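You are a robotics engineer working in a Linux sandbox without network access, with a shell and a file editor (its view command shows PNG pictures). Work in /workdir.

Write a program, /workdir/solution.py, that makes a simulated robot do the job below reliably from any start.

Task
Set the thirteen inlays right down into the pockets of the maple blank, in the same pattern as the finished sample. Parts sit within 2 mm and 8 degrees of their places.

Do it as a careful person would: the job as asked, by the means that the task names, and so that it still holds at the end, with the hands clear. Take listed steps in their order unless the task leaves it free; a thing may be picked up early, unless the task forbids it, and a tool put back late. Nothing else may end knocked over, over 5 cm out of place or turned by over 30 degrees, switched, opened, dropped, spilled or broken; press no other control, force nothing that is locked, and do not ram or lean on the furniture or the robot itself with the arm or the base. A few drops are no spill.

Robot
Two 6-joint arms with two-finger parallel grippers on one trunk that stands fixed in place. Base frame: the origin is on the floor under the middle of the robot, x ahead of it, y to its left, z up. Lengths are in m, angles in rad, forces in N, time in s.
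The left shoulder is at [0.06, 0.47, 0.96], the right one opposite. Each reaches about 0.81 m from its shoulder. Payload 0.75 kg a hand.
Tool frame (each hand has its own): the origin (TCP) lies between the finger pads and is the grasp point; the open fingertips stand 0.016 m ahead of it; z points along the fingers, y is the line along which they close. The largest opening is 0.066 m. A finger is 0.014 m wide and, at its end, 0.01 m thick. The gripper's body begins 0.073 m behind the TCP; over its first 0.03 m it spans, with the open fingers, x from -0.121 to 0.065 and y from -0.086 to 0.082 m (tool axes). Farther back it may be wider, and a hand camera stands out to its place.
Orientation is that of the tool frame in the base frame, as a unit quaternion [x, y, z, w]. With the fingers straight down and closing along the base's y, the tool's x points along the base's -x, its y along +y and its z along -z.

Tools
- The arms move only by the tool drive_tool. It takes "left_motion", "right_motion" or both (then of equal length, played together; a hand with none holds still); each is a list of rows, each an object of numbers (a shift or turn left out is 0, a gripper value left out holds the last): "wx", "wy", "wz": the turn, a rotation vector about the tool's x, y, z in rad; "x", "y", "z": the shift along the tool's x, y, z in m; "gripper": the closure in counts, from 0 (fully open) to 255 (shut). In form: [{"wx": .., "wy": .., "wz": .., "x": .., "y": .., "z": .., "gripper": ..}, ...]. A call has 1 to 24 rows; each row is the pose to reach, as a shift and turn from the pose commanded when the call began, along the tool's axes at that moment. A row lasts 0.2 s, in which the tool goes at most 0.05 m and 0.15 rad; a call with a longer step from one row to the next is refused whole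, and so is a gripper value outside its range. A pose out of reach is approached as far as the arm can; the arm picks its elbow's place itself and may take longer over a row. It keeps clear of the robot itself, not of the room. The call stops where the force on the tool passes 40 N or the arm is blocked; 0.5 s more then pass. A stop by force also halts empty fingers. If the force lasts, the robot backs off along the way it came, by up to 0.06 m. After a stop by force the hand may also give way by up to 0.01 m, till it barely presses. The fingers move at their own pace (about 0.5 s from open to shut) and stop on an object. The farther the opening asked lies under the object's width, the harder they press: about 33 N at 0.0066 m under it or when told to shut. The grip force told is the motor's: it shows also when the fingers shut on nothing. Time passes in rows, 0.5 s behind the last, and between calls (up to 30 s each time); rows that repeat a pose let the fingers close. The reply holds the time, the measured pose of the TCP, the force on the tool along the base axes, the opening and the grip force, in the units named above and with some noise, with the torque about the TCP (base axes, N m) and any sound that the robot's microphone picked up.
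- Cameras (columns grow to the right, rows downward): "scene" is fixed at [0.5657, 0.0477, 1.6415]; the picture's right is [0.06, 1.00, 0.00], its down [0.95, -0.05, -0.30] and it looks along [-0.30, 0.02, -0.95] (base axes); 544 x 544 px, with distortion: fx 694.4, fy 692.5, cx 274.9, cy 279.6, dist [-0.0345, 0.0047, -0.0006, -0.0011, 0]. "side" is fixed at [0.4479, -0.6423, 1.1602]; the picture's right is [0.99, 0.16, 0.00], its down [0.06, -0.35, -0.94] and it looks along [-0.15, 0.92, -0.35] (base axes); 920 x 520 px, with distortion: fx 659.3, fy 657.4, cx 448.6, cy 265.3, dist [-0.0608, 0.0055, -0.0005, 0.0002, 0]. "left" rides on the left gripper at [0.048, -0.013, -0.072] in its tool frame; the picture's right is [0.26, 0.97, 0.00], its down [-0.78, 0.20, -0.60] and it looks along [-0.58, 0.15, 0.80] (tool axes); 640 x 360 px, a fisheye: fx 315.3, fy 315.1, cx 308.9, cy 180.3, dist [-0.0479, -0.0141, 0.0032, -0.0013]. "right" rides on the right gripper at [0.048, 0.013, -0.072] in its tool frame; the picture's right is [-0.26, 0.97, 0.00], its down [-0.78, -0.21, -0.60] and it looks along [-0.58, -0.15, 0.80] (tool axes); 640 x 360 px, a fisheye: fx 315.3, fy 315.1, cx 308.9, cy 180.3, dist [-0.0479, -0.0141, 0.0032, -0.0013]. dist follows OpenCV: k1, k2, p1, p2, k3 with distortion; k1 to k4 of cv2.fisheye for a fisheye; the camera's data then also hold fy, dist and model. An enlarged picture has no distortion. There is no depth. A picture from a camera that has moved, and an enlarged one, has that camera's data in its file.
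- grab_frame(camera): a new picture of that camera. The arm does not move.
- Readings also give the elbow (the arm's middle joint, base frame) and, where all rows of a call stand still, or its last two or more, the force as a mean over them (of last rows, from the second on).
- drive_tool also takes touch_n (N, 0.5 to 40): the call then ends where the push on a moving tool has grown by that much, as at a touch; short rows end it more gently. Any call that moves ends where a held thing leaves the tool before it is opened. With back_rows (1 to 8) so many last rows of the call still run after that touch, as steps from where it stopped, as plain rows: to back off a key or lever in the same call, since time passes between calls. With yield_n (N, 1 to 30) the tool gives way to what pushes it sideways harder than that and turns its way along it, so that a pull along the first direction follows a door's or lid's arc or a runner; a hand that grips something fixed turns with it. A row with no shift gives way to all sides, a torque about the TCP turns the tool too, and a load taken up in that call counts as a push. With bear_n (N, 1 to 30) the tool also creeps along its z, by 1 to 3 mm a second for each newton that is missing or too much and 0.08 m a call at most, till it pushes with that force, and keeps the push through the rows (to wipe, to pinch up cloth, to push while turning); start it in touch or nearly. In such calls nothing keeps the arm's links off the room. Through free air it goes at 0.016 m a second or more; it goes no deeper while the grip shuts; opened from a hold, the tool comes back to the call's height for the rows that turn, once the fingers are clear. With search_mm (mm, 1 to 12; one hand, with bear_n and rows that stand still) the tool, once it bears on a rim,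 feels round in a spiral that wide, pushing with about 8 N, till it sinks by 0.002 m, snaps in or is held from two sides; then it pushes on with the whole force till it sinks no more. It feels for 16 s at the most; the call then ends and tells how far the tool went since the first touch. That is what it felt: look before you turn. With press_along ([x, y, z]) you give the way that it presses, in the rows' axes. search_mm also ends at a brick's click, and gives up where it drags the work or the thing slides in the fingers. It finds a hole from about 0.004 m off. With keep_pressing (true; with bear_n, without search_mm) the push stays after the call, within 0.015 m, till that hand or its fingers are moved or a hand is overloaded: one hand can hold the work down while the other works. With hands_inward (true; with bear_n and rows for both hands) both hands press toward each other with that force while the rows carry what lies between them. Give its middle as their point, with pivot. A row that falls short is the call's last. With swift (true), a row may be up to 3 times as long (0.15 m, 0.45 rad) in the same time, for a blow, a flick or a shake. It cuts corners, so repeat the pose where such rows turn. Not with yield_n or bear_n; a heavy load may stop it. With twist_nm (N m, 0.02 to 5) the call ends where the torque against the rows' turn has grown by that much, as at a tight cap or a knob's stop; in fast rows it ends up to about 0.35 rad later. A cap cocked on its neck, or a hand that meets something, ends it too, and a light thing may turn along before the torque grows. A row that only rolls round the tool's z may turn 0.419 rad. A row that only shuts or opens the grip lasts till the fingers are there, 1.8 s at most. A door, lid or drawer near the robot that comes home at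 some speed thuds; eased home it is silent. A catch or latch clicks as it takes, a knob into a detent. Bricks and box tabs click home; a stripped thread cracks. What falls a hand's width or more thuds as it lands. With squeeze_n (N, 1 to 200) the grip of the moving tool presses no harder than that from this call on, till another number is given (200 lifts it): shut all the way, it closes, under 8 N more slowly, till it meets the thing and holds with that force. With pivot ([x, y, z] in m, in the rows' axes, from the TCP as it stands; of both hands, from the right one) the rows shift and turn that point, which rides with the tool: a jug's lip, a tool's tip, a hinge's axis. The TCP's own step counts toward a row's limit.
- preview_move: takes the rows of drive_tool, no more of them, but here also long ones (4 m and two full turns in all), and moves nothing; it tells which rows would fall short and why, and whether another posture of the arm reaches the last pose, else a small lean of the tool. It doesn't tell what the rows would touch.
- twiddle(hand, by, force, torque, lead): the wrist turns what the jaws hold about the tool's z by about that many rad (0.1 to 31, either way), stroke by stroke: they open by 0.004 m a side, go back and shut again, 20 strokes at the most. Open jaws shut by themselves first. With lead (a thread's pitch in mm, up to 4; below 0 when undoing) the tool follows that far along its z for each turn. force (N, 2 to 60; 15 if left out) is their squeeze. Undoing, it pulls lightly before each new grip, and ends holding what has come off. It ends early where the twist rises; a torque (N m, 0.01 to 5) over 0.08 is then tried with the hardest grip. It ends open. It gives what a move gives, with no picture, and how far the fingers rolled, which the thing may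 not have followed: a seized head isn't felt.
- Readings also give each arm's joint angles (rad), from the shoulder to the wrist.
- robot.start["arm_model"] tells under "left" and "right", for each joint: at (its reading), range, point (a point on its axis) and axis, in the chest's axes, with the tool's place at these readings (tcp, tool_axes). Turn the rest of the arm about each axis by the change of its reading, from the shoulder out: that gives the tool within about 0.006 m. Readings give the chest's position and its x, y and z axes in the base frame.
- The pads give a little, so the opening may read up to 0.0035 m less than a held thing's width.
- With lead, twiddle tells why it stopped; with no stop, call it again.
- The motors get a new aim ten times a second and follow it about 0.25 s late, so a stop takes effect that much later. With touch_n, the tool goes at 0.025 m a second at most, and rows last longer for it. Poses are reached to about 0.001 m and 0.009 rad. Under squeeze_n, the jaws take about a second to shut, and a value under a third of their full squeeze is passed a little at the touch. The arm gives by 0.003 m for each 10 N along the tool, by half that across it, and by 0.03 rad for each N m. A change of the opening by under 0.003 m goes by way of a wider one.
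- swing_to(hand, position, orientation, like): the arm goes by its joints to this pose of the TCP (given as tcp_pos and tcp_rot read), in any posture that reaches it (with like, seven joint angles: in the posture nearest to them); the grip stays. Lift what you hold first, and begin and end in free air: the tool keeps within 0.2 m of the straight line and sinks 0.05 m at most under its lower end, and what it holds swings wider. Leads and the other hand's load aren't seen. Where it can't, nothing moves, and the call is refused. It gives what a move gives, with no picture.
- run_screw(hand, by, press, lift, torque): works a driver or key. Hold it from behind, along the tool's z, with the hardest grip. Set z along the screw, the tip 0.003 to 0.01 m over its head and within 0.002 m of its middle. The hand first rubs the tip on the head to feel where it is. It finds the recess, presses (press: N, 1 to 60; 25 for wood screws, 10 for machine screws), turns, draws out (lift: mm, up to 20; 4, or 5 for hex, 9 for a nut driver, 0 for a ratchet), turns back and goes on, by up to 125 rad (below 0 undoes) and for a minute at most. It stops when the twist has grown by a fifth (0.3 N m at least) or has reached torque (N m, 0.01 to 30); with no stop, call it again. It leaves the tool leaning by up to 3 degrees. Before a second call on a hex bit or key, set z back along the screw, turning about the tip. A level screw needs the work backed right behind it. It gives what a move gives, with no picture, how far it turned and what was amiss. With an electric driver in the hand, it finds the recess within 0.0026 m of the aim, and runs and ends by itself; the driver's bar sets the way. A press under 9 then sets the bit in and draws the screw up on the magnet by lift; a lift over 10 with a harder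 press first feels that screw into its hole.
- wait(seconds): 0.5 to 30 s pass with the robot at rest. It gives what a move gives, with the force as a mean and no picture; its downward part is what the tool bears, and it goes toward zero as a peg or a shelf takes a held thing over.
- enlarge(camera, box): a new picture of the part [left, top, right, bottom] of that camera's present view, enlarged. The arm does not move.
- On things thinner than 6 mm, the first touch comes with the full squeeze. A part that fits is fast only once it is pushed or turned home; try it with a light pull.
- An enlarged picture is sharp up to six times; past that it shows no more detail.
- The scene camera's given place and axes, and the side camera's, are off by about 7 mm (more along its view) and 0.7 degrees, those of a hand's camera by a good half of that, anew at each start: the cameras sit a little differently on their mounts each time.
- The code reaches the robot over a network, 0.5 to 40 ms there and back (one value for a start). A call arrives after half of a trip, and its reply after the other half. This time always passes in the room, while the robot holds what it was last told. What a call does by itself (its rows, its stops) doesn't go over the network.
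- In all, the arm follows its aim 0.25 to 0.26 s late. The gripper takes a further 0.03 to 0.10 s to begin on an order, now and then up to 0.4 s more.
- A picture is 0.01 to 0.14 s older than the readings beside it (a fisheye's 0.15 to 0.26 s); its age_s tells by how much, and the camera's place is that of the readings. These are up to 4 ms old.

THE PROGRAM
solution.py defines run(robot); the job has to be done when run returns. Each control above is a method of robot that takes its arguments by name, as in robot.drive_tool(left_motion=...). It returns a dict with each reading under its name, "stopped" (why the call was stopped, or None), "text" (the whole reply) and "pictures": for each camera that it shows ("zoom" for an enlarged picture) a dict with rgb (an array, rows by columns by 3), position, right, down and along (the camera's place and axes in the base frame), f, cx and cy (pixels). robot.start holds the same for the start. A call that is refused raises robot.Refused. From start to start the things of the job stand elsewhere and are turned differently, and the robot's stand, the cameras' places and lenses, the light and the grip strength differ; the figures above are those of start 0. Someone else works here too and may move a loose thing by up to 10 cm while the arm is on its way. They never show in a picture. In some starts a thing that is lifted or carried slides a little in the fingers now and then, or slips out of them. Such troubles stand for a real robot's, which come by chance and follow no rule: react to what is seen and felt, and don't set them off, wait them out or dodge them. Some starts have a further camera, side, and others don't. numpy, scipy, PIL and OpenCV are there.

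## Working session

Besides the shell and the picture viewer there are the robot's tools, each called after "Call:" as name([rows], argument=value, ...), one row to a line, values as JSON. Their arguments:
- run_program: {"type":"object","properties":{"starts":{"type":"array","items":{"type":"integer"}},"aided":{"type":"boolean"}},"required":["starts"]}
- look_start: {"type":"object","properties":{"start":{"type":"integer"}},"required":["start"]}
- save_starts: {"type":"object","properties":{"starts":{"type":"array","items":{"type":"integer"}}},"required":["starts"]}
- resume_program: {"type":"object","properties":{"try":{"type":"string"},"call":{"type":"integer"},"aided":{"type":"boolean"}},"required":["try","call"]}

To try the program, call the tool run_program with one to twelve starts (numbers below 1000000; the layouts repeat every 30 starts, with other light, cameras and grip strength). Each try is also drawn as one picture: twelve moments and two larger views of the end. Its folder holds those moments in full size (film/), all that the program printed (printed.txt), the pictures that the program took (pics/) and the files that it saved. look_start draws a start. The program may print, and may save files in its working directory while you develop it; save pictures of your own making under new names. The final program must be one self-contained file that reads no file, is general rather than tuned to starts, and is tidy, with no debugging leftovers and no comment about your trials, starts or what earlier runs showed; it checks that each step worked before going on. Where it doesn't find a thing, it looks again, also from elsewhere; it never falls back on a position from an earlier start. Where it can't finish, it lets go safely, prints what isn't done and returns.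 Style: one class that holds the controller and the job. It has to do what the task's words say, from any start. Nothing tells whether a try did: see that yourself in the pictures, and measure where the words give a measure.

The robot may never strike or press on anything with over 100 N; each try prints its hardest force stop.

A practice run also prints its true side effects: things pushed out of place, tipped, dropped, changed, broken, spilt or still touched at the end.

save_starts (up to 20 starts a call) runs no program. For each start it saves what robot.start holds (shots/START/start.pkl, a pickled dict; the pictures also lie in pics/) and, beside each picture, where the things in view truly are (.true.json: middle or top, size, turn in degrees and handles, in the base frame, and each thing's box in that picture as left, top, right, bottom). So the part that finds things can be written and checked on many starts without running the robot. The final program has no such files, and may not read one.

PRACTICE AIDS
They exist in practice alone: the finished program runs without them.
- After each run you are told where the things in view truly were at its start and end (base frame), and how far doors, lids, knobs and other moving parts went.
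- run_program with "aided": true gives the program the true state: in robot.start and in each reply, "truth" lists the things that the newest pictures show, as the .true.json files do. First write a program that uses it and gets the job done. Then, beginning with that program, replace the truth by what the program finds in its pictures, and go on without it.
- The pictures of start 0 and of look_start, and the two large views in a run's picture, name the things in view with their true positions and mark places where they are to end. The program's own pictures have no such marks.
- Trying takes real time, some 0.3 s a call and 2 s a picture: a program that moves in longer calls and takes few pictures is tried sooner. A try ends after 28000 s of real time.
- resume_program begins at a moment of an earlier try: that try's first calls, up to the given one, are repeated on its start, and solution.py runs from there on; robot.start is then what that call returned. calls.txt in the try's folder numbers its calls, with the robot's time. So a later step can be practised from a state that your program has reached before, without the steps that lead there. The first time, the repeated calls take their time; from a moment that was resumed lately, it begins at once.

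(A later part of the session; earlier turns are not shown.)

```bash
cd /workdir && cat src/d_arm.py
```

```text
# ---------------------------------------------------------------- the arms

SIDES = ('left', 'right')
SHOULDERS = {'left': np.array([0.06, 0.47, 0.96]), 'right': np.array([0.06, -0.47, 0.96])}
JOINT_SIGNS = {'left': np.array([-1, 1, 1, -1, 1, -1]), 'right': np.ones(6)}
UPPER_ARM, FOREARM, HAND = np.array([0.06, 0, 0.3]), 0.3, np.array([0, 0, 0.216])
TCP = shift(0, 0, -0.016)
LINKS = [('z', np.zeros(3)), ('y', UPPER_ARM), ('y', UP * FOREARM), ('z', np.zeros(3)), ('y', np.zeros(3)),
         ('z', HAND)]
SAG = np.array([0, 22, -8, 0, 15, 0]) / 1000            # where the joints rest, relative to their command
STICTION = np.array([4.2, 12, 7, 2.2, 2.5, 5.2]) / 1000  # how far they trail it while they move
WIDEST = 66 * MM


def chain(side, joints):
    """The hand's pose, and the shift and turn of the hand for a radian of each joint."""
    at, axes, points = shift(SHOULDERS[side]), [], []
    for (axis, link), angle in zip(LINKS, joints):
        axes.append(at[:3, 'xyz'.index(axis)])
        points.append(at[:3, 3])
        at = at @ about(axis, angle) @ shift(link)
    return at, np.c_[np.cross(axes, at[:3, 3] - np.array(points)), axes].T


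def hand_at(side, joints):
    return chain(side, joints)[0]


def joints_for(side, hands):
    """The joint angles, elbow up, for hand poses; an elbow angle near 0.2 means that the pose is out of reach."""
    wrist = hands[..., :3, 3] - hands[..., :3, :3] @ HAND - SHOULDERS[side]
    upper, kink = np.linalg.norm(UPPER_ARM), np.arctan2(UPPER_ARM[0], UPPER_ARM[2])
    bend = np.arccos(np.clip(((wrist ** 2).sum(-1) - upper ** 2 - FOREARM ** 2) / (2 * upper * FOREARM), -1, 1))
    waist = np.arctan2(wrist[..., 1], wrist[..., 0])
    shoulder = (np.arctan2(np.hypot(wrist[..., 0], wrist[..., 1]), wrist[..., 2]) - kink
                - np.arctan2(FOREARM * np.sin(bend), upper + FOREARM * np.cos(bend)))
    elbow = bend + kink
    forearm = Rotation.from_euler('ZY', np.stack([waist, shoulder + elbow], -1)).as_matrix()
    rest = np.swapaxes(forearm, -1, -2) @ hands[..., :3, :3]
    return np.stack([waist, shoulder, elbow, np.arctan2(rest[..., 1, 2], rest[..., 0, 2]),
                     np.arccos(np.clip(rest[..., 2, 2], -1, 1)), np.arctan2(rest[..., 2, 1], -rest[..., 2, 0])], -1)


def strain(joints):
    """How near postures come to the joints' limits or to a straight elbow or wrist; infinite if too near."""
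    hard = np.array([[-1.9, -1.2, 0.48, -2.8, 0.3, -2.85], [1.9, 1.19, 2.8, 2.8, 2.05, 2.85]])
    soft = np.array([[-1.6, -0.9, 0.92, -2.2, 0.55, -2.3], [1.6, 1.05, 2.5, 2.2, 1.8, 2.3]])
    shares = np.maximum((joints[..., None, :] - soft) / (hard - soft), 0).max(-2)
    return np.where(shares.max(-1) < 1, 1.2 * (shares ** 2).sum(-1), np.inf)


def joints_to(side, joints, place):
    """The posture with the same wrist angles that brings the fingertips nearest to a place, above all in height."""
    joints = np.array(joints)
    for _ in range(8):
        at, rates = chain(side, joints)
        miss = place - at[:3, 3]
        step = np.linalg.solve(rates[:3, :3].T @ rates[:3, :3] + 1e-3 * np.eye(3), rates[:3, :3].T @ miss)
        joints[:3] += np.clip(step, -0.3, 0.3)
        joints[2] = max(joints[2], 0.45)
        if np.abs(miss).max() < 0.3 * MM:
            break
    at, rates = chain(side, joints)
    joints[1] += (place[2] - at[2, 3]) / rates[2, 1]
    return joints


def outward(side, at):
    """The level direction from the shoulder to a pose."""
    return unit((at[:3, 3] - SHOULDERS[side]) * [1, 1, 0])


def between(a, b, share):
    return moved(a, gap(a, b) * share)


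def leaning(place, heading, lean):
    """A hand pose whose fingers point down and lean toward the heading, with the camera on the side behind."""
    return shift(place) @ about('z', heading) @ about('y', np.pi - lean)


def taper(sign, *ends):
    """A part of a finger, between two sections: each gives its span in x and in y, and its z, in millimetres."""
    return frustum(*(np.array([[x1, y0, z], [x1, y1, z], [x0, y1, z], [x0, y0, z]]) * [MM, sign * MM, MM]
                     for x0, x1, y0, y1, z in ends), step=1.0)


# The fingers as they look; their pads, which are what touches things, are blunter.
FINGER_SECTIONS = [((-1.2, 8.8, 0, 1.65, 0), (-18.1, 18.5, 4.3, 23.9, -50)),
                   ((-18, 19, 3.8, 80, -50), (-34, 25, 5, 80, -70))]
FINGERS = [(sign, taper(sign, *ends)) for sign in (-1, 1) for ends in FINGER_SECTIONS]
FINGER_RIM = np.array([[14.6, 15.0, -30], [8.8, 1.65, 0], [8.8, 0, 0], [-1.2, 0, 0], [-16.4, 3.9, -45]]) * MM
PAD_HALF_WIDTH, PAD_THICKNESS = 7 * MM, 10 * MM
CAMERA_MOUNTS = {'left': untwist([0.0484, -0.0127, -0.088, -0.5438, -0.4184, 1.2642]),
                 'right': untwist([0.0484, 0.0127, -0.088, -0.4483, -0.5823, 1.7592])}


def fingers(hand, opening):
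    return [(solid, hand @ shift(0, sign * opening / 2, 0)) for sign, solid in FINGERS]


def finger_edges(opening):
    """The outline of the open fingertips, as the hand's camera sees it."""
    rows = []
    for sign in (-1, 1):
        rim = (FINGER_RIM + [0, opening / 2, 0]) * [1, sign, 1]
        for a, b, outward in zip(rim, rim[1:], ([1, 0, 0], [1, 0, 0], [0, -sign, 0], [0, -sign, 0])):
            rows += [np.r_[point, unit(b - a), outward] for point in beads(a, b, 0.4 * MM)]
    points, tangents, outward = np.split(np.array(rows), 3, axis=1)
    ones = np.ones(len(points))
    return Record(points=points, tangents=tangents, outward=outward, brighter=ones, rim=ones > 0, blur=ones * 0.05 * MM)
```

```bash
cd /workdir && ls runs/032_start344/pics | sed -n 1,400p | grep png | tr '\n' ' ' | cut -c1-3000; ls runs/032_start344/film
```

```text
000_left.png 000_right.png 000_scene.png 000_side.png 003_scene.png 006_zoom.png 008_zoom.png 011_zoom.png 013_zoom.png 016_zoom.png 018_zoom.png 023_zoom.png 026_zoom.png 028_zoom.png 031_zoom.png 033_zoom.png 036_zoom.png 039_zoom.png 040_zoom.png 041_zoom.png 042_zoom.png 043_zoom.png 044_zoom.png 045_zoom.png 046_zoom.png 047_zoom.png 050_zoom.png 057_zoom.png 060_zoom.png 063_zoom.png 069_zoom.png 071_zoom.png 074_zoom.png 077_zoom.png 084_zoom.png 087_zoom.png 089_zoom.png 094_zoom.png 100_zoom.png 102_zoom.png 104_zoom.png 107_zoom.png 111_zoom.png 115_zoom.png 117_zoom.png 122_zoom.png 131_zoom.png 133_zoom.png 135_zoom.png 141_zoom.png 143_zoom.png 146_zoom.png 149_zoom.png 155_zoom.png 157_zoom.png 159_zoom.png 164_zoom.png 166_zoom.png 168_zoom.png 172_zoom.png 177_zoom.png 186_zoom.png 188_zoom.png 191_zoom.png 194_zoom.png 198_zoom.png 200_zoom.png 203_zoom.png 206_zoom.png 210_zoom.png 215_zoom.png 218_zoom.png 221_zoom.png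 228_zoom.png 231_zoom.png 239_zoom.png 240_zoom.png 241_zoom.png 242_zoom.png 243_zoom.png 244_zoom.png 245_zoom.png 246_zoom.png 247_zoom.png 251_zoom.png 254_zoom.png 259_zoom.png 264_zoom.png 266_zoom.png 268_zoom.png 270_zoom.png 272_zoom.png 274_zoom.png 276_zoom.png 282_zoom.png 285_zoom.png 288_zoom.png 295_zoom.png 302_zoom.png 303_zoom.png 304_zoom.png 305_zoom.png 306_zoom.png 307_zoom.png 308_zoom.png 309_zoom.png 310_zoom.png 314_zoom.png 317_zoom.png 320_zoom.png 328_zoom.png 330_zoom.png 332_zoom.png 337_zoom.png 341_zoom.png 343_zoom.png 346_zoom.png 351_zoom.png 353_zoom.png 355_zoom.png 360_zoom.png 365_zoom.png 367_zoom.png 372_zoom.png 378_zoom.png 385_zoom.png 389_zoom.png 392_zoom.png 396_zoom.png 399_zoom.png 401_zoom.png 404_zoom.png 409_zoom.png 411_zoom.png 413_zoom.png 417_zoom.png 421_zoom.png 423_zoom.png 425_zoom.png 428_zoom.png 430_zoom.png 432_zoom.png 434_zoom.png 436_zoom.png 439_zoom.png 444_zoom.png 449_zoom.png 451_zoom.png 456_zoom.png 460_zoom.png 464_zoom.png 467_zoom.png 469_zoom.png 474_zoom.png 479_zoom.png 481_zoom.png 485_zoom.png 490_zoom.png 496_zoom.png 497_zoom.png 498_zoom.png 499_zoom.png 500_zoom.png 501_zoom.png 502_zoom.png 503_zoom.png 504_zoom.png 507_zoom.png 509_zoom.png 512_zoom.png 516_zoom.png 518_zoom.png 520_zoom.png 526_zoom.png 529_zoom.png 530_zoom.png 531_zoom.png 532_zoom.png 533_zoom.png 534_zoom.png 535_zoom.png 536_zoom.png 537_zoom.png 539_zoom.png 541_zoom.png 543_zoom.png 545_zoom.png 547_zoom.png 549_zoom.png 553_zoom.png 555_zoom.png 557_zoom.png 561_zoom.png 562_zoom.png 563_zoom.png 564_zoom.png 565_zoom.png 566_zoom.png 567_zoom.png 568_zoom.png 
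00_0s.png
01_41s.png
02_104s.png
03_160s.png
04_230s.png
05_331s.png
06_460s.png
07_643s.png
08_889s.png
09_1044s.png
10_1224s.png
11_1406s.png
```

```bash
cd /workdir && sed -n 1,420p src/m_job.py
```

```text
# ---------------------------------------------------------------- the job

ZERO_SD = np.array([1.0, 0.3, 0.5, 2.2, 2.2, 2.0]) * DEG    # how far the joints' readings may be off
FLEX_SD = np.r_[np.full(3, 0.7 * MM), np.full(3, 0.4 * DEG)]  # what else is off, and changes with the posture
SQUEEZE, PAD_GIVE = 25, 1.1 * MM
SLIDE = 0.4                                                 # how far the tips slide outward for each length pressed in
MOST_TRIES, MOST_FAILURES, MOST_SETBACKS, MOST_SEARCHES, MOST_MISHAPS = 7, 7, 8, 8, 70
OUT_OF_TURN = 10                                            # the cost of filling a pocket before its turn
AWKWARD = 5                                                 # a plan that costs more is not tried twice as it is
BLANK_SLIDES = np.array([-32, -18, 0, 15]) * MM             # how far the blank may be slid from its place, across
SLIDING_LAG = 7 * MM                                        # how far the hand trails its command then
HEADINGS, LEANS = pairings(np.arange(-8, 9) * 15 * DEG, np.arange(-2, 9) * 7 * DEG)


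class Mishap(Exception):
    """A step did not work out."""


class InlaySetter:
    """Controls both arms and sets the inlays.

    A Kalman filter holds the errors of both arms (joint zeros and flex) and the place of the blank; each picture
    of the blank from a hand's camera improves them.
    """

    def __init__(self, robot):
        self.robot = robot
        self.arms = {side: Record(side=side, zeros=slice(12 * k, 12 * k + 6), flex=slice(12 * k + 6, 12 * k + 12),
                                  joints=None, command=None, direction=np.zeros(6), doubt=5.0, parked=False, held=None,
                                  mount=CAMERA_MOUNTS[side], lens=robot.start['pictures'][side])
                     for k, side in enumerate(SIDES)}
        self.state = np.zeros(27)
        self.variance = np.diag(np.r_[ZERO_SD, FLEX_SD, ZERO_SD, FLEX_SD, 0, 0, 0] ** 2)
        self.bench = self.board = self.sample = self.scene_fix = None
        self.casts = {camera: np.zeros(2) for camera in (*SIDES, 'scene')}
        self.colours, self.earlier = [None] * len(POCKETS), []
        self.loose, self.setbacks, self.done, self.reviewed = [], [], set(), set()
        self.failures, self.searches, self.troubled, self.unchecked = np.zeros(len(POCKETS)), 0, False, None
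        self.take_readings(robot.start)

    # ------------------------------------------------------------ where things are

    def call(self, control, **arguments):
        try:
            return getattr(self.robot, control)(**arguments)
        except self.robot.Refused as refusal:
            raise Mishap(f'{control} was refused: {refusal}') from refusal

    def take_readings(self, reply):
        for side, arm in self.arms.items():
            joints = np.array(reply[side + '_joint angles'])[[0, 1, 3, 4, 5, 6]] * JOINT_SIGNS[side]
            if arm.joints is not None:
                kept = np.exp(-np.abs(joints - arm.joints).max() / 0.3)
                self.state[arm.flex] *= kept
                self.variance[arm.flex] *= kept
                self.variance[:, arm.flex] *= kept
                self.variance[arm.flex, arm.flex] += np.diag(FLEX_SD ** 2) * (1 - kept ** 2)
            arm.joints, arm.opening = joints, reply[side + '_opening']

    def hand(self, arm):
        """Where the hand truly is, as far as that is known."""
        return moved(hand_at(arm.side, arm.joints + self.state[arm.zeros]), self.state[arm.flex])

    def posture(self, arm, hand):
        """The joint readings at which the hand truly has this pose."""
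        return joints_for(arm.side, moved(hand, -self.state[arm.flex])) - self.state[arm.zeros]

    def effort(self, arm, hands):
        return strain(joints_for(arm.side, hands) - self.state[arm.zeros])

    @property
    def blank(self):
        return shift(self.state[24:26], BLANK_HEIGHT) @ about('z', self.state[26])

    def doubt_blank(self, place_sd, turn_sd):
        self.variance[24:, 24:] += np.diag([place_sd, place_sd, turn_sd]) ** 2

    def assume_blank(self, at):
        self.state[24:] = twist(at)[[0, 1, 5]]
        self.doubt_blank(15 * MM, 1.5 * DEG)

    def seat(self, pocket):
        return self.blank @ SEATS[pocket]

    def mouth(self, pocket):
        return carry(self.blank, POCKETS[pocket][1][:3, 3])

    def pocket_near(self, place):
        return min(range(len(POCKETS)), key=lambda k: np.linalg.norm(self.mouth(k) - place))

    def set_inlay(self, pocket):
        return Record(colour=self.colours[pocket], shape=POCKETS[pocket][0], pose=self.seat(pocket),
                      variance=scatter(1 * MM, 0.5 * DEG))

    def seated(self, pockets):
        """Inlays set in these pockets, as pairs of a solid and its pose."""
        return [(SOLIDS[POCKETS[k][0]], self.seat(k)) for k in pockets]

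    def fixtures(self):
        """What stands on the bench, as pairs of a solid and its pose."""
        if self.bench is None:
            return []
        return ([(solid, self.bench) for solid in NEIGHBOURS] + [(BLANK_BODY, self.blank), (BLANK_BASE, self.blank)]
                + [(SAMPLE_BODY, self.sample)] * (self.sample is not None))

    def room(self, without=None, filled=None):
        """Height maps of all that the hand has to keep clear of: first the robot's stand, then what is on the bench."""
        things = [box(rectangle(0.1, 0.7), shift(0.1, 0, 0), 0.845)]
        if self.bench is None:
            return height_maps(things + [box(rectangle(0.4, 0.6), shift(0.6, 0, 0), 0.85)])
        things += [carry(at, solid.corners) for solid, at in self.fixtures()]
        if self.board is not None:
            things.append(box(BOARD_OUTLINE, self.board, BOARD_HEIGHT - 1 * MM))
        things += [carry(at, solid.corners) for solid, at in self.seated(self.done if filled is None else filled)]
        things += [carry(inlay.pose, SOLIDS[inlay.shape].corners) for inlay in self.loose if inlay is not without]
        return height_maps(things)

    def floor_at(self, place):
        """The height of what a loose inlay at this place lies on."""
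        if (np.abs(carry(inverse(self.blank), place)[:2]) < [20 * MM, 186 * MM]).all():
            return BLANK_HEIGHT
        if self.board is not None and (np.abs(carry(inverse(self.board), place)[:2]) < BOARD_OUTLINE.max(0)).all():
            return BOARD_HEIGHT
        return TABLE

    # ------------------------------------------------------------ moving

    def send(self, arm, commands, opening=None, **options):
        """Drives the arm through joint commands, in as many rows and calls as that needs."""
        rows = [arm.command]
        for command in commands:
            step = gap(hand_at(arm.side, rows[-1]) @ TCP, hand_at(arm.side, command) @ TCP)
            count = 1 + int(max(np.linalg.norm(step[:3]) / 0.04, np.linalg.norm(step[3:]) / 0.125))
            rows += list(np.linspace(rows[-1], command, count + 1)[1:])
        grip = {} if opening is None else {'gripper': float(np.clip(255 * (1 - opening / WIDEST), 0, 255))}
        for first in range(1, len(rows), 24):
            batch, origin = rows[first:first + 24], inverse(hand_at(arm.side, arm.command) @ TCP)
            motion = [dict(zip(('x', 'y', 'z', 'wx', 'wy', 'wz'),
                               twist(origin @ hand_at(arm.side, row) @ TCP).tolist()), **grip) for row in batch]
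            reply = self.call('drive_tool', **{arm.side + '_motion': motion}, **options)
            self.take_readings(reply)
            arm.command = batch[-1]
            if reply['stopped']:
                arm.command, arm.doubt = arm.joints, 5.0
                raise Mishap(f"the {arm.side} arm stopped: {reply['stopped']}")

    def follow(self, arm, path, free=True, **options):
        """Leads the joints along a path, commanding them ahead by their sag and friction.

        Rows are relative, so what the joints miss in free air is put down to the command that the next rows start from.
        """
        commands, last = [], arm.joints
        arm.doubt += 0.1 + 8 * np.abs(path[-1] - last).max()
        for joints in path:
            arm.direction = np.where(np.abs(joints - last) > 0.0007, np.sign(joints - last), arm.direction)
            commands.append(joints - SAG + arm.direction * STICTION)
            last = joints
        self.send(arm, commands, **options)
        if free:
            arm.doubt /= 1 + arm.doubt
            arm.command = arm.command + arm.doubt * (arm.joints - last)

    def line(self, arm, end, step=8 * MM):
        start = self.hand(arm)
        span = gap(start, end)
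        count = 1 + int(max(np.linalg.norm(span[:3]) / step, np.linalg.norm(span[3:]) / (6 * step)))
        return [self.posture(arm, between(start, end, (k + 1) / count)) for k in range(count)]

    def run_up(self, arm, hand):
        """Postures that bring each joint to this pose from the same side every time, as on the way down."""
        joints, above = self.posture(arm, hand), self.posture(arm, backed_off(hand, 3 * MM))
        behind = above - 0.003 * np.sign(joints - above + 0.0003)
        return [behind, behind, behind, joints, joints]

    def settle(self, arm, hand, across, height=np.inf):
        """Brings the hand to a pose nearby, several times if need be, till it is within these bounds of it."""
        for _ in range(5):
            miss = gap(hand, self.hand(arm))
            if (np.linalg.norm(miss[:2]) < across and abs(miss[2]) < min(height, 2 * across)
                    and np.abs(miss[3:]).max() < 1.2 * DEG):
                break
            self.follow(arm, self.line(arm, backed_off(hand, 3 * MM))[:-1] + self.run_up(arm, hand))

    def withdraw(self, arm, distance, **options):
        self.follow(arm, self.line(arm, backed_off(self.hand(arm), distance), 4 * MM), **options)

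    def travel(self, arm, hand, **options):
        """Takes the hand to a pose, in a bow over whatever lies between; the other arm makes way first."""
        for other in self.arms.values():
            if other is not arm:
                self.park(other)
        arm.parked = False
        start, end = arm.joints, self.posture(arm, hand)
        a, b = hand_at(arm.side, start)[:3, 3], hand_at(arm.side, end)[:3, 3]
        count = 1 + int(max(np.linalg.norm(b - a) / 0.035, np.abs(end - start)[3:].sum() / 0.16))
        top, maps = max(a[2], b[2], 0.83 * (count > 3)), self.room()
        points = hand_points(max(arm.opening, options.get('opening') or 0))
        if arm.held:
            points = np.vstack([points, carry(arm.held.at, SOLIDS[arm.held.shape].corners)])
        for _ in range(3):
            path = [joints_to(arm.side, start + (end - start) * share, np.r_[(a + (b - a) * share)[:2], top])
                    for share in np.arange(count + 1) / count]
            hands = np.array([hand_at(arm.side, joints + self.state[arm.zeros]) for joints in path])
            lack = intrusion(maps, hands, points).max() + (28 * MM if count > 3 else 8 * MM)
            if lack < 1 * MM:
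                break
            top += lack
        self.follow(arm, path[:1] + path + self.run_up(arm, hand), **options)

    def park(self, arm):
        """Takes the arm up and back, out of the other arm's way and out of the scene camera's view."""
        if arm.parked:
            return
        hand = self.hand(arm)
        if hand[2, 3] < 0.9:
            self.follow(arm, [joints_to(arm.side, arm.joints, np.r_[hand[:2, 3], 0.93])] * 2)
        joints = joints_for(arm.side, leaning([0.25, 0.85 * SHOULDERS[arm.side][1], 1.0], 0, 0))
        tool = hand_at(arm.side, joints) @ TCP
        self.take_readings(self.call('swing_to', hand=arm.side, position=tool[:3, 3].tolist(),
                                     orientation=Rotation.from_matrix(tool[:3, :3]).as_quat().tolist(),
                                     like=np.insert(joints * JOINT_SIGNS[arm.side], 2, 0).tolist()))
        arm.command, arm.direction, arm.doubt, arm.parked = joints, np.zeros(6), 5.0, True

    def park_both(self):
        for arm in self.arms.values():
            self.park(arm)

    def set_fingers(self, arm, opening, **options):
        self.send(arm, [arm.command], opening=opening, **options)

    def widest_opening(self, maps, hand, width, choices):
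        """The widest of these openings beyond the width that brings the fingers no nearer to anything."""
        depths = [intrusion(maps, hand[None], hand_points(width + extra))[:2].clip(0).sum() for extra in choices]
        return width + max(extra for extra, depth in zip(choices, depths) if depth < depths[0] + 0.5 * MM)

    # ------------------------------------------------------------ looking

    def look(self, arm, target, width):
        """An enlarged picture, by the hand's camera, of about this width round a point."""
        hand, lens = self.hand(arm), arm.lens
        seen = carry(inverse(hand @ arm.mount), target)
        angle = np.arctan2(np.hypot(*seen[:2]), seen[2])
        middle = [lens['cx'], lens['cy']] + lens['f'] * angle * (1 + lens['dist'][0] * angle ** 2) * unit(seen[:2])
        size = np.array(lens['rgb'].shape[1::-1])
        half = int(np.clip(lens['f'] * np.arctan2(width / 2, np.linalg.norm(seen)), 54, size.min() / 2))
        middle = np.clip(middle, half, size - half).astype(int)
        reply = self.call('enlarge', camera=arm.side, box=np.r_[middle - half, middle + half].tolist())
        picture = as_picture(reply['pictures']['zoom'])
        picture.at, picture.cast = hand @ arm.mount, self.casts[arm.side]
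        block(picture, fingers(hand, arm.held.width + 0.2 * MM if arm.held else arm.opening))
        return picture

    def view(self, target, distance, width, arms=None, heading=None, lean=10 * DEG):
        """Takes a hand's camera to where it sees a point past the fingers, and returns the arm and the picture."""
        maps, options = self.room(), []
        for arm in arms or self.arms.values():
            ahead = shift(-arm.mount[:3, 3] - distance * unit([-0.3, -arm.mount[1, 3] / 0.1, 1]))
            hands = np.array([leaning(target, *angles) @ ahead for angles in zip(HEADINGS, LEANS)])
            costs = self.effort(arm, hands) + 2 * (LEANS - lean) ** 2 + 0.2 * arm.parked
            costs += 0.05 * HEADINGS ** 2 if heading is None else 0.5 * (1 - np.cos(HEADINGS - heading))
            for spot in np.c_[ring(10 * MM, 6), np.full(6, -4 * MM)] + target:
                costs += 0.6 * hidden((hands @ arm.mount)[:, :3, 3], spot, self.fixtures())
            depths = intrusion(maps, hands, hand_points(40 * MM))[-1]
            costs += np.where(depths < -10 * MM, 0, np.inf)
            options.append((costs.min(), arm, hands[costs.argmin()]))
        cost, arm, hand = min(options, key=lambda option: option[0])
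        if np.isinf(cost):
            if distance > 0.3:
                raise Mishap('no hand can look there')
            return self.view(target, distance + 0.025, width, arms, heading, lean)
        self.travel(arm, hand, opening=None if arm.held else 40 * MM)
        return arm, self.look(arm, target, width)

    def overview(self):
        """A picture of the bench by the scene camera, put together from enlargements."""
        self.park_both()
        whole, side, shots = as_picture(self.robot.start['pictures']['scene']), 190, []
        region = pixels(whole, box(rectangle(0.21, 0.28), self.bench @ shift(-0.01, 0, 0), TABLE)).astype(np.float32)
        size = np.array(whole.rgb.shape[1::-1])
        low, high = np.clip(region.min(0), 0, size - side), np.clip(region.max(0), side, size) - side
        counts = 1 + np.ceil(np.maximum(high - low, 0) / (side - 6)).astype(int)
        for corner in itertools.product(*(np.linspace(*ends).astype(int) for ends in zip(low, high, counts))):
            tile = (rectangle(side / 2, side / 2) + corner + side / 2).astype(np.float32)
            if cv2.intersectConvexConvex(region, tile)[0] > 0:
                reply = self.call('enlarge', camera='scene', box=np.r_[corner, np.add(corner, side)].tolist())
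                shots.append(reply['pictures']['zoom'])
        picture = stitched(shots)
        if self.scene_fix is None:
            turns = np.arange(-8, 9) * 0.3 * DEG
            score, at = match_row(picture, contrast(picture, 25), self.blank, (0.03, 0.03), turns)
            if score > 0.4:
                self.scene_fix = self.blank @ inverse(at)
                self.casts['scene'] = colour_cast([picture], at, MAPLE_FROM_ABOVE)
        if self.scene_fix is not None:
            picture.at, picture.cast = self.scene_fix @ picture.at, self.casts['scene']
            self.find_sample(picture)
            self.follow_blank(picture)
        self.find_board(picture)
        return picture

    def follow_blank(self, picture):
        """Notices in an overview whether the blank has been moved, and where to."""
        free = picture.free
        block(picture, [] if self.sample is None else [(SAMPLE_BODY, self.sample)])
        image, picture.free, picture.bodies = contrast(picture, 25), free, []
        here = match_row(picture, image, self.blank, (4 * MM, 4 * MM), np.arange(-2, 3) * 0.5 * DEG)
        anywhere = match_row(picture, image, self.bench, (0.16, 0.16), np.arange(-45, 46) * DEG)
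        if anywhere[0] > max(0.35, here[0] + 0.08):
            self.assume_blank(anywhere[1])

    def sweep(self, targets):
        """Pictures of the bench: first by the scene camera, then by the hands, from over each of these points."""
        yield self.overview()
        for target in targets():
            yield self.view(target, 0.22, 0.3)[1]

    def find_own_fingertips(self, arm):
        """Measures where the hand's camera sits, from the outline of the open fingers."""
        given, edges = inverse(CAMERA_MOUNTS[arm.side]), finger_edges(arm.opening)
        picture = self.look(arm, carry(self.hand(arm), [0, 0, -0.01]), 0.12)
        guess = slide(picture, [shift(0, 0, z * MM) @ given for z in (0, -4, 4, -8, 8)], lambda _: edges, 14 * MM,
                      0.6 * MM)
        fit = fit_pose(picture, guess, lambda _: edges, spread(8 * MM, 0.1 * DEG), [2 * MM, 1 * MM, 0.5 * MM], given)
        if fit.support > 0.6:
            arm.mount = inverse(fit.at)
        return fit.support > 0.6

    def fit_blank(self, arm, picture, pocket, reach=4 * MM, guess=None):
        """Fits the blank round a pocket and learns from that; returns whether it was found."""
        near = shift(POCKETS[pocket][1][:3, 3])
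        expected = inverse(picture.at) @ self.blank @ near
        start = expected if guess is None else inverse(picture.at) @ guess @ near
        eye = carry(near, inverse(start)[:3, 3])
        parts = [BLANK_EDGES, some(BASE_EDGES, ~hidden(BASE_EDGES.points, eye, [(BLANK_BODY, pose())], 0.7 * MM))]
        for k, (shape, _) in enumerate(POCKETS):
            edges = placed(visible_edges(SOLIDS[shape], carry(inverse(SEATS[k]), eye)), SEATS[k])
            edges.blur += 0.15 * MM
            parts.append(some(edges, edges.points[:, 2] > 0.5 * MM) if k in self.done else POCKET_EDGES[k])
        model, inlays = joined(parts), [(SOLIDS[POCKETS[k][0]], SEATS[k]) for k in self.done]
        model = placed(some(model, ~hidden(model.points, eye, inlays, -0.4 * MM)), inverse(near))
        bodies = [(solid, inverse(picture.at) @ at) for solid, at in picture.bodies]

        def edges_for(at):
            return some(model, ~hidden(carry(at, model.points), np.zeros(3), bodies, 0.7 * MM))

        def fitted(share):
            first = slide(picture, [shift(unit(start[:3, 3]) * reach * share) @ start], edges_for, reach, 0.6 * MM)
            return fit_pose(picture, first, edges_for, spread(reach, 6 * reach),
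                            [0.6 * reach, 2 * MM, 1 * MM, 0.5 * MM], start)

        fit = fitted(0)
        if fit.count < 200 or fit.support < 0.8:
            fit = max([fit, *map(fitted, (-0.5, 0.5, -1, 1))], key=lambda other: other.evidence)
        if fit.support < 0.5 or fit.count < 12:
            return False
        self.learn(arm, self.blank @ near, twist(inverse(expected) @ fit.at), fit.information)
        picture.at = self.hand(arm) @ arm.mount
        picture.bodies = [(solid, picture.at @ at) for solid, at in bodies]
        return True

    def learn(self, arm, spot, surprise, information):
        """Updates the filter: a spot of the blank was seen off its expected pose by surprise, in its own axes."""
        hand, joint_rates = chain(arm.side, arm.joints + self.state[arm.zeros])
        lever, rates = np.eye(6), np.zeros((6, 27))
        lever[:3, 3:] = np.cross(np.eye(3), spot[:3, 3] - hand[:3, 3]).T
        rates[:, arm.zeros], rates[:, arm.flex] = -lever @ joint_rates, -lever
        rates[:, 24:] = np.c_[np.eye(6)[:, :2], np.r_[np.cross(UP, spot[:3, 3] - self.blank[:3, 3]), UP]]
        rates = np.kron(np.eye(2), spot[:3, :3].T) @ rates
        noise = np.linalg.inv(information + spread(0.05, 0.5)) + np.linalg.inv(spread(0.25 * MM, 0.2 * DEG))
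        if surprise @ np.linalg.solve(rates @ self.variance @ rates.T + noise, surprise) > 25:
            self.doubt_blank(np.linalg.norm(surprise[:2]), abs(surprise[5]))
        gain = self.variance @ rates.T @ np.linalg.inv(rates @ self.variance @ rates.T + noise)
        self.state += gain @ surprise
        self.variance -= gain @ rates @ self.variance

    def sight_blank(self, arm, pocket, search, turn_range):
        """Looks for the blank from well above a pocket, and learns from it; returns whether it was found."""
        _, picture = self.view(self.mouth(pocket), 0.2, 0.3, [arm], heading=0)
        score, at = match_row(picture, contrast(picture, 25), self.blank, (search, search),
                              np.arange(-turn_range, turn_range, 0.7 * DEG))
        return score > 0.2 and self.fit_blank(arm, picture, pocket, 8 * MM, at)

    def find_blank(self):
        """Finds the blank anywhere on the bench, by the fixed cameras or else by the hands."""
        self.park_both()
        middle, turns = shift(0.55, 0, BLANK_HEIGHT), np.arange(-30, 31) * DEG
        for camera in ('scene', 'side', 'left', 'right'):
            if camera in SIDES:
                picture = self.view(carry(middle, [0, 0.2 * SHOULDERS[camera][1], 0]), 0.3, 0.6, [self.arms[camera]])[1]
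            elif camera in self.robot.start['pictures']:
                picture = as_picture(self.call('grab_frame', camera=camera)['pictures'][camera])
            else:
                continue
            size = 11 * MM * picture.f / np.linalg.norm(picture.at[:3, 3] - middle[:3, 3])
            score, at = match_row(picture, contrast(picture, size), middle, (0.2, 0.25), turns)
            if score > 0.45:
                self.bench = at if self.bench is None else self.bench
                return self.assume_blank(at)
        raise Mishap('the blank is not in sight')

    def calibrate(self, arm):
        """Measures the arm's errors on the blank, from afar and then closely in several postures."""
        outer = len(POCKETS) - 2 if arm.side == 'left' else 1
        inner, inward = (outer + 6) // 2, -np.sign(SHOULDERS[arm.side][1])
        for place in ([0.4, -0.14 * inward, 0.93], [0.45, -0.1 * inward, 0.9], [0.36, -0.2 * inward, 0.96]):
            self.travel(arm, leaning(place, 0, 0.3), opening=WIDEST)
            if self.find_own_fingertips(arm):
                break
        if not any(self.sight_blank(arm, pocket, 0.05, 8 * DEG) for pocket in (inner, outer, 6)):
            raise Mishap(f'the {arm.side} hand does not see the blank')
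        pictures = []
        for pocket, heading, lean in ((inner, 0.7, 0.2), (outer, 1.7, 0), (outer, -0.6, 0.1), (inner, 0.4, 0.7)):
            _, picture = self.view(self.mouth(pocket), 0.135, 0.13, [arm], heading * inward, lean)
            if self.fit_blank(arm, picture, pocket, 12 * MM):
                pictures.append(picture)
        self.casts[arm.side] = colour_cast(pictures, self.blank, MAPLE)

    def find_sample(self, picture):
        """Finds the sample as a row of brightly coloured patches behind the blank; returns whether it is seen."""
        image = (1 - 2 * np.max([paint(picture, colour) for colour in HUES], 0)) * picture.free
```

```bash
cd /workdir && python3 - <<'E'
import cv2,numpy as np
ns=[251,254,259,264,266,268,270,272,274,276,282,285,288,295,314,317]
ims=[]
for n in ns:
    im=cv2.imread(f'runs/032_start344/pics/{n:03d}_zoom.png')
    im=cv2.resize((255*(im/255.)**0.8).astype(np.uint8),(400,400),interpolation=cv2.INTER_AREA)
    cv2.putText(im,str(n),(5,25),0,0.8,(0,255,255),2); ims.append(im)
cv2.imwrite('/tmp/m.png',np.vstack([np.hstack(ims[i:i+4]) for i in range(0,16,4)]))
E
```

```text
(no output)
```

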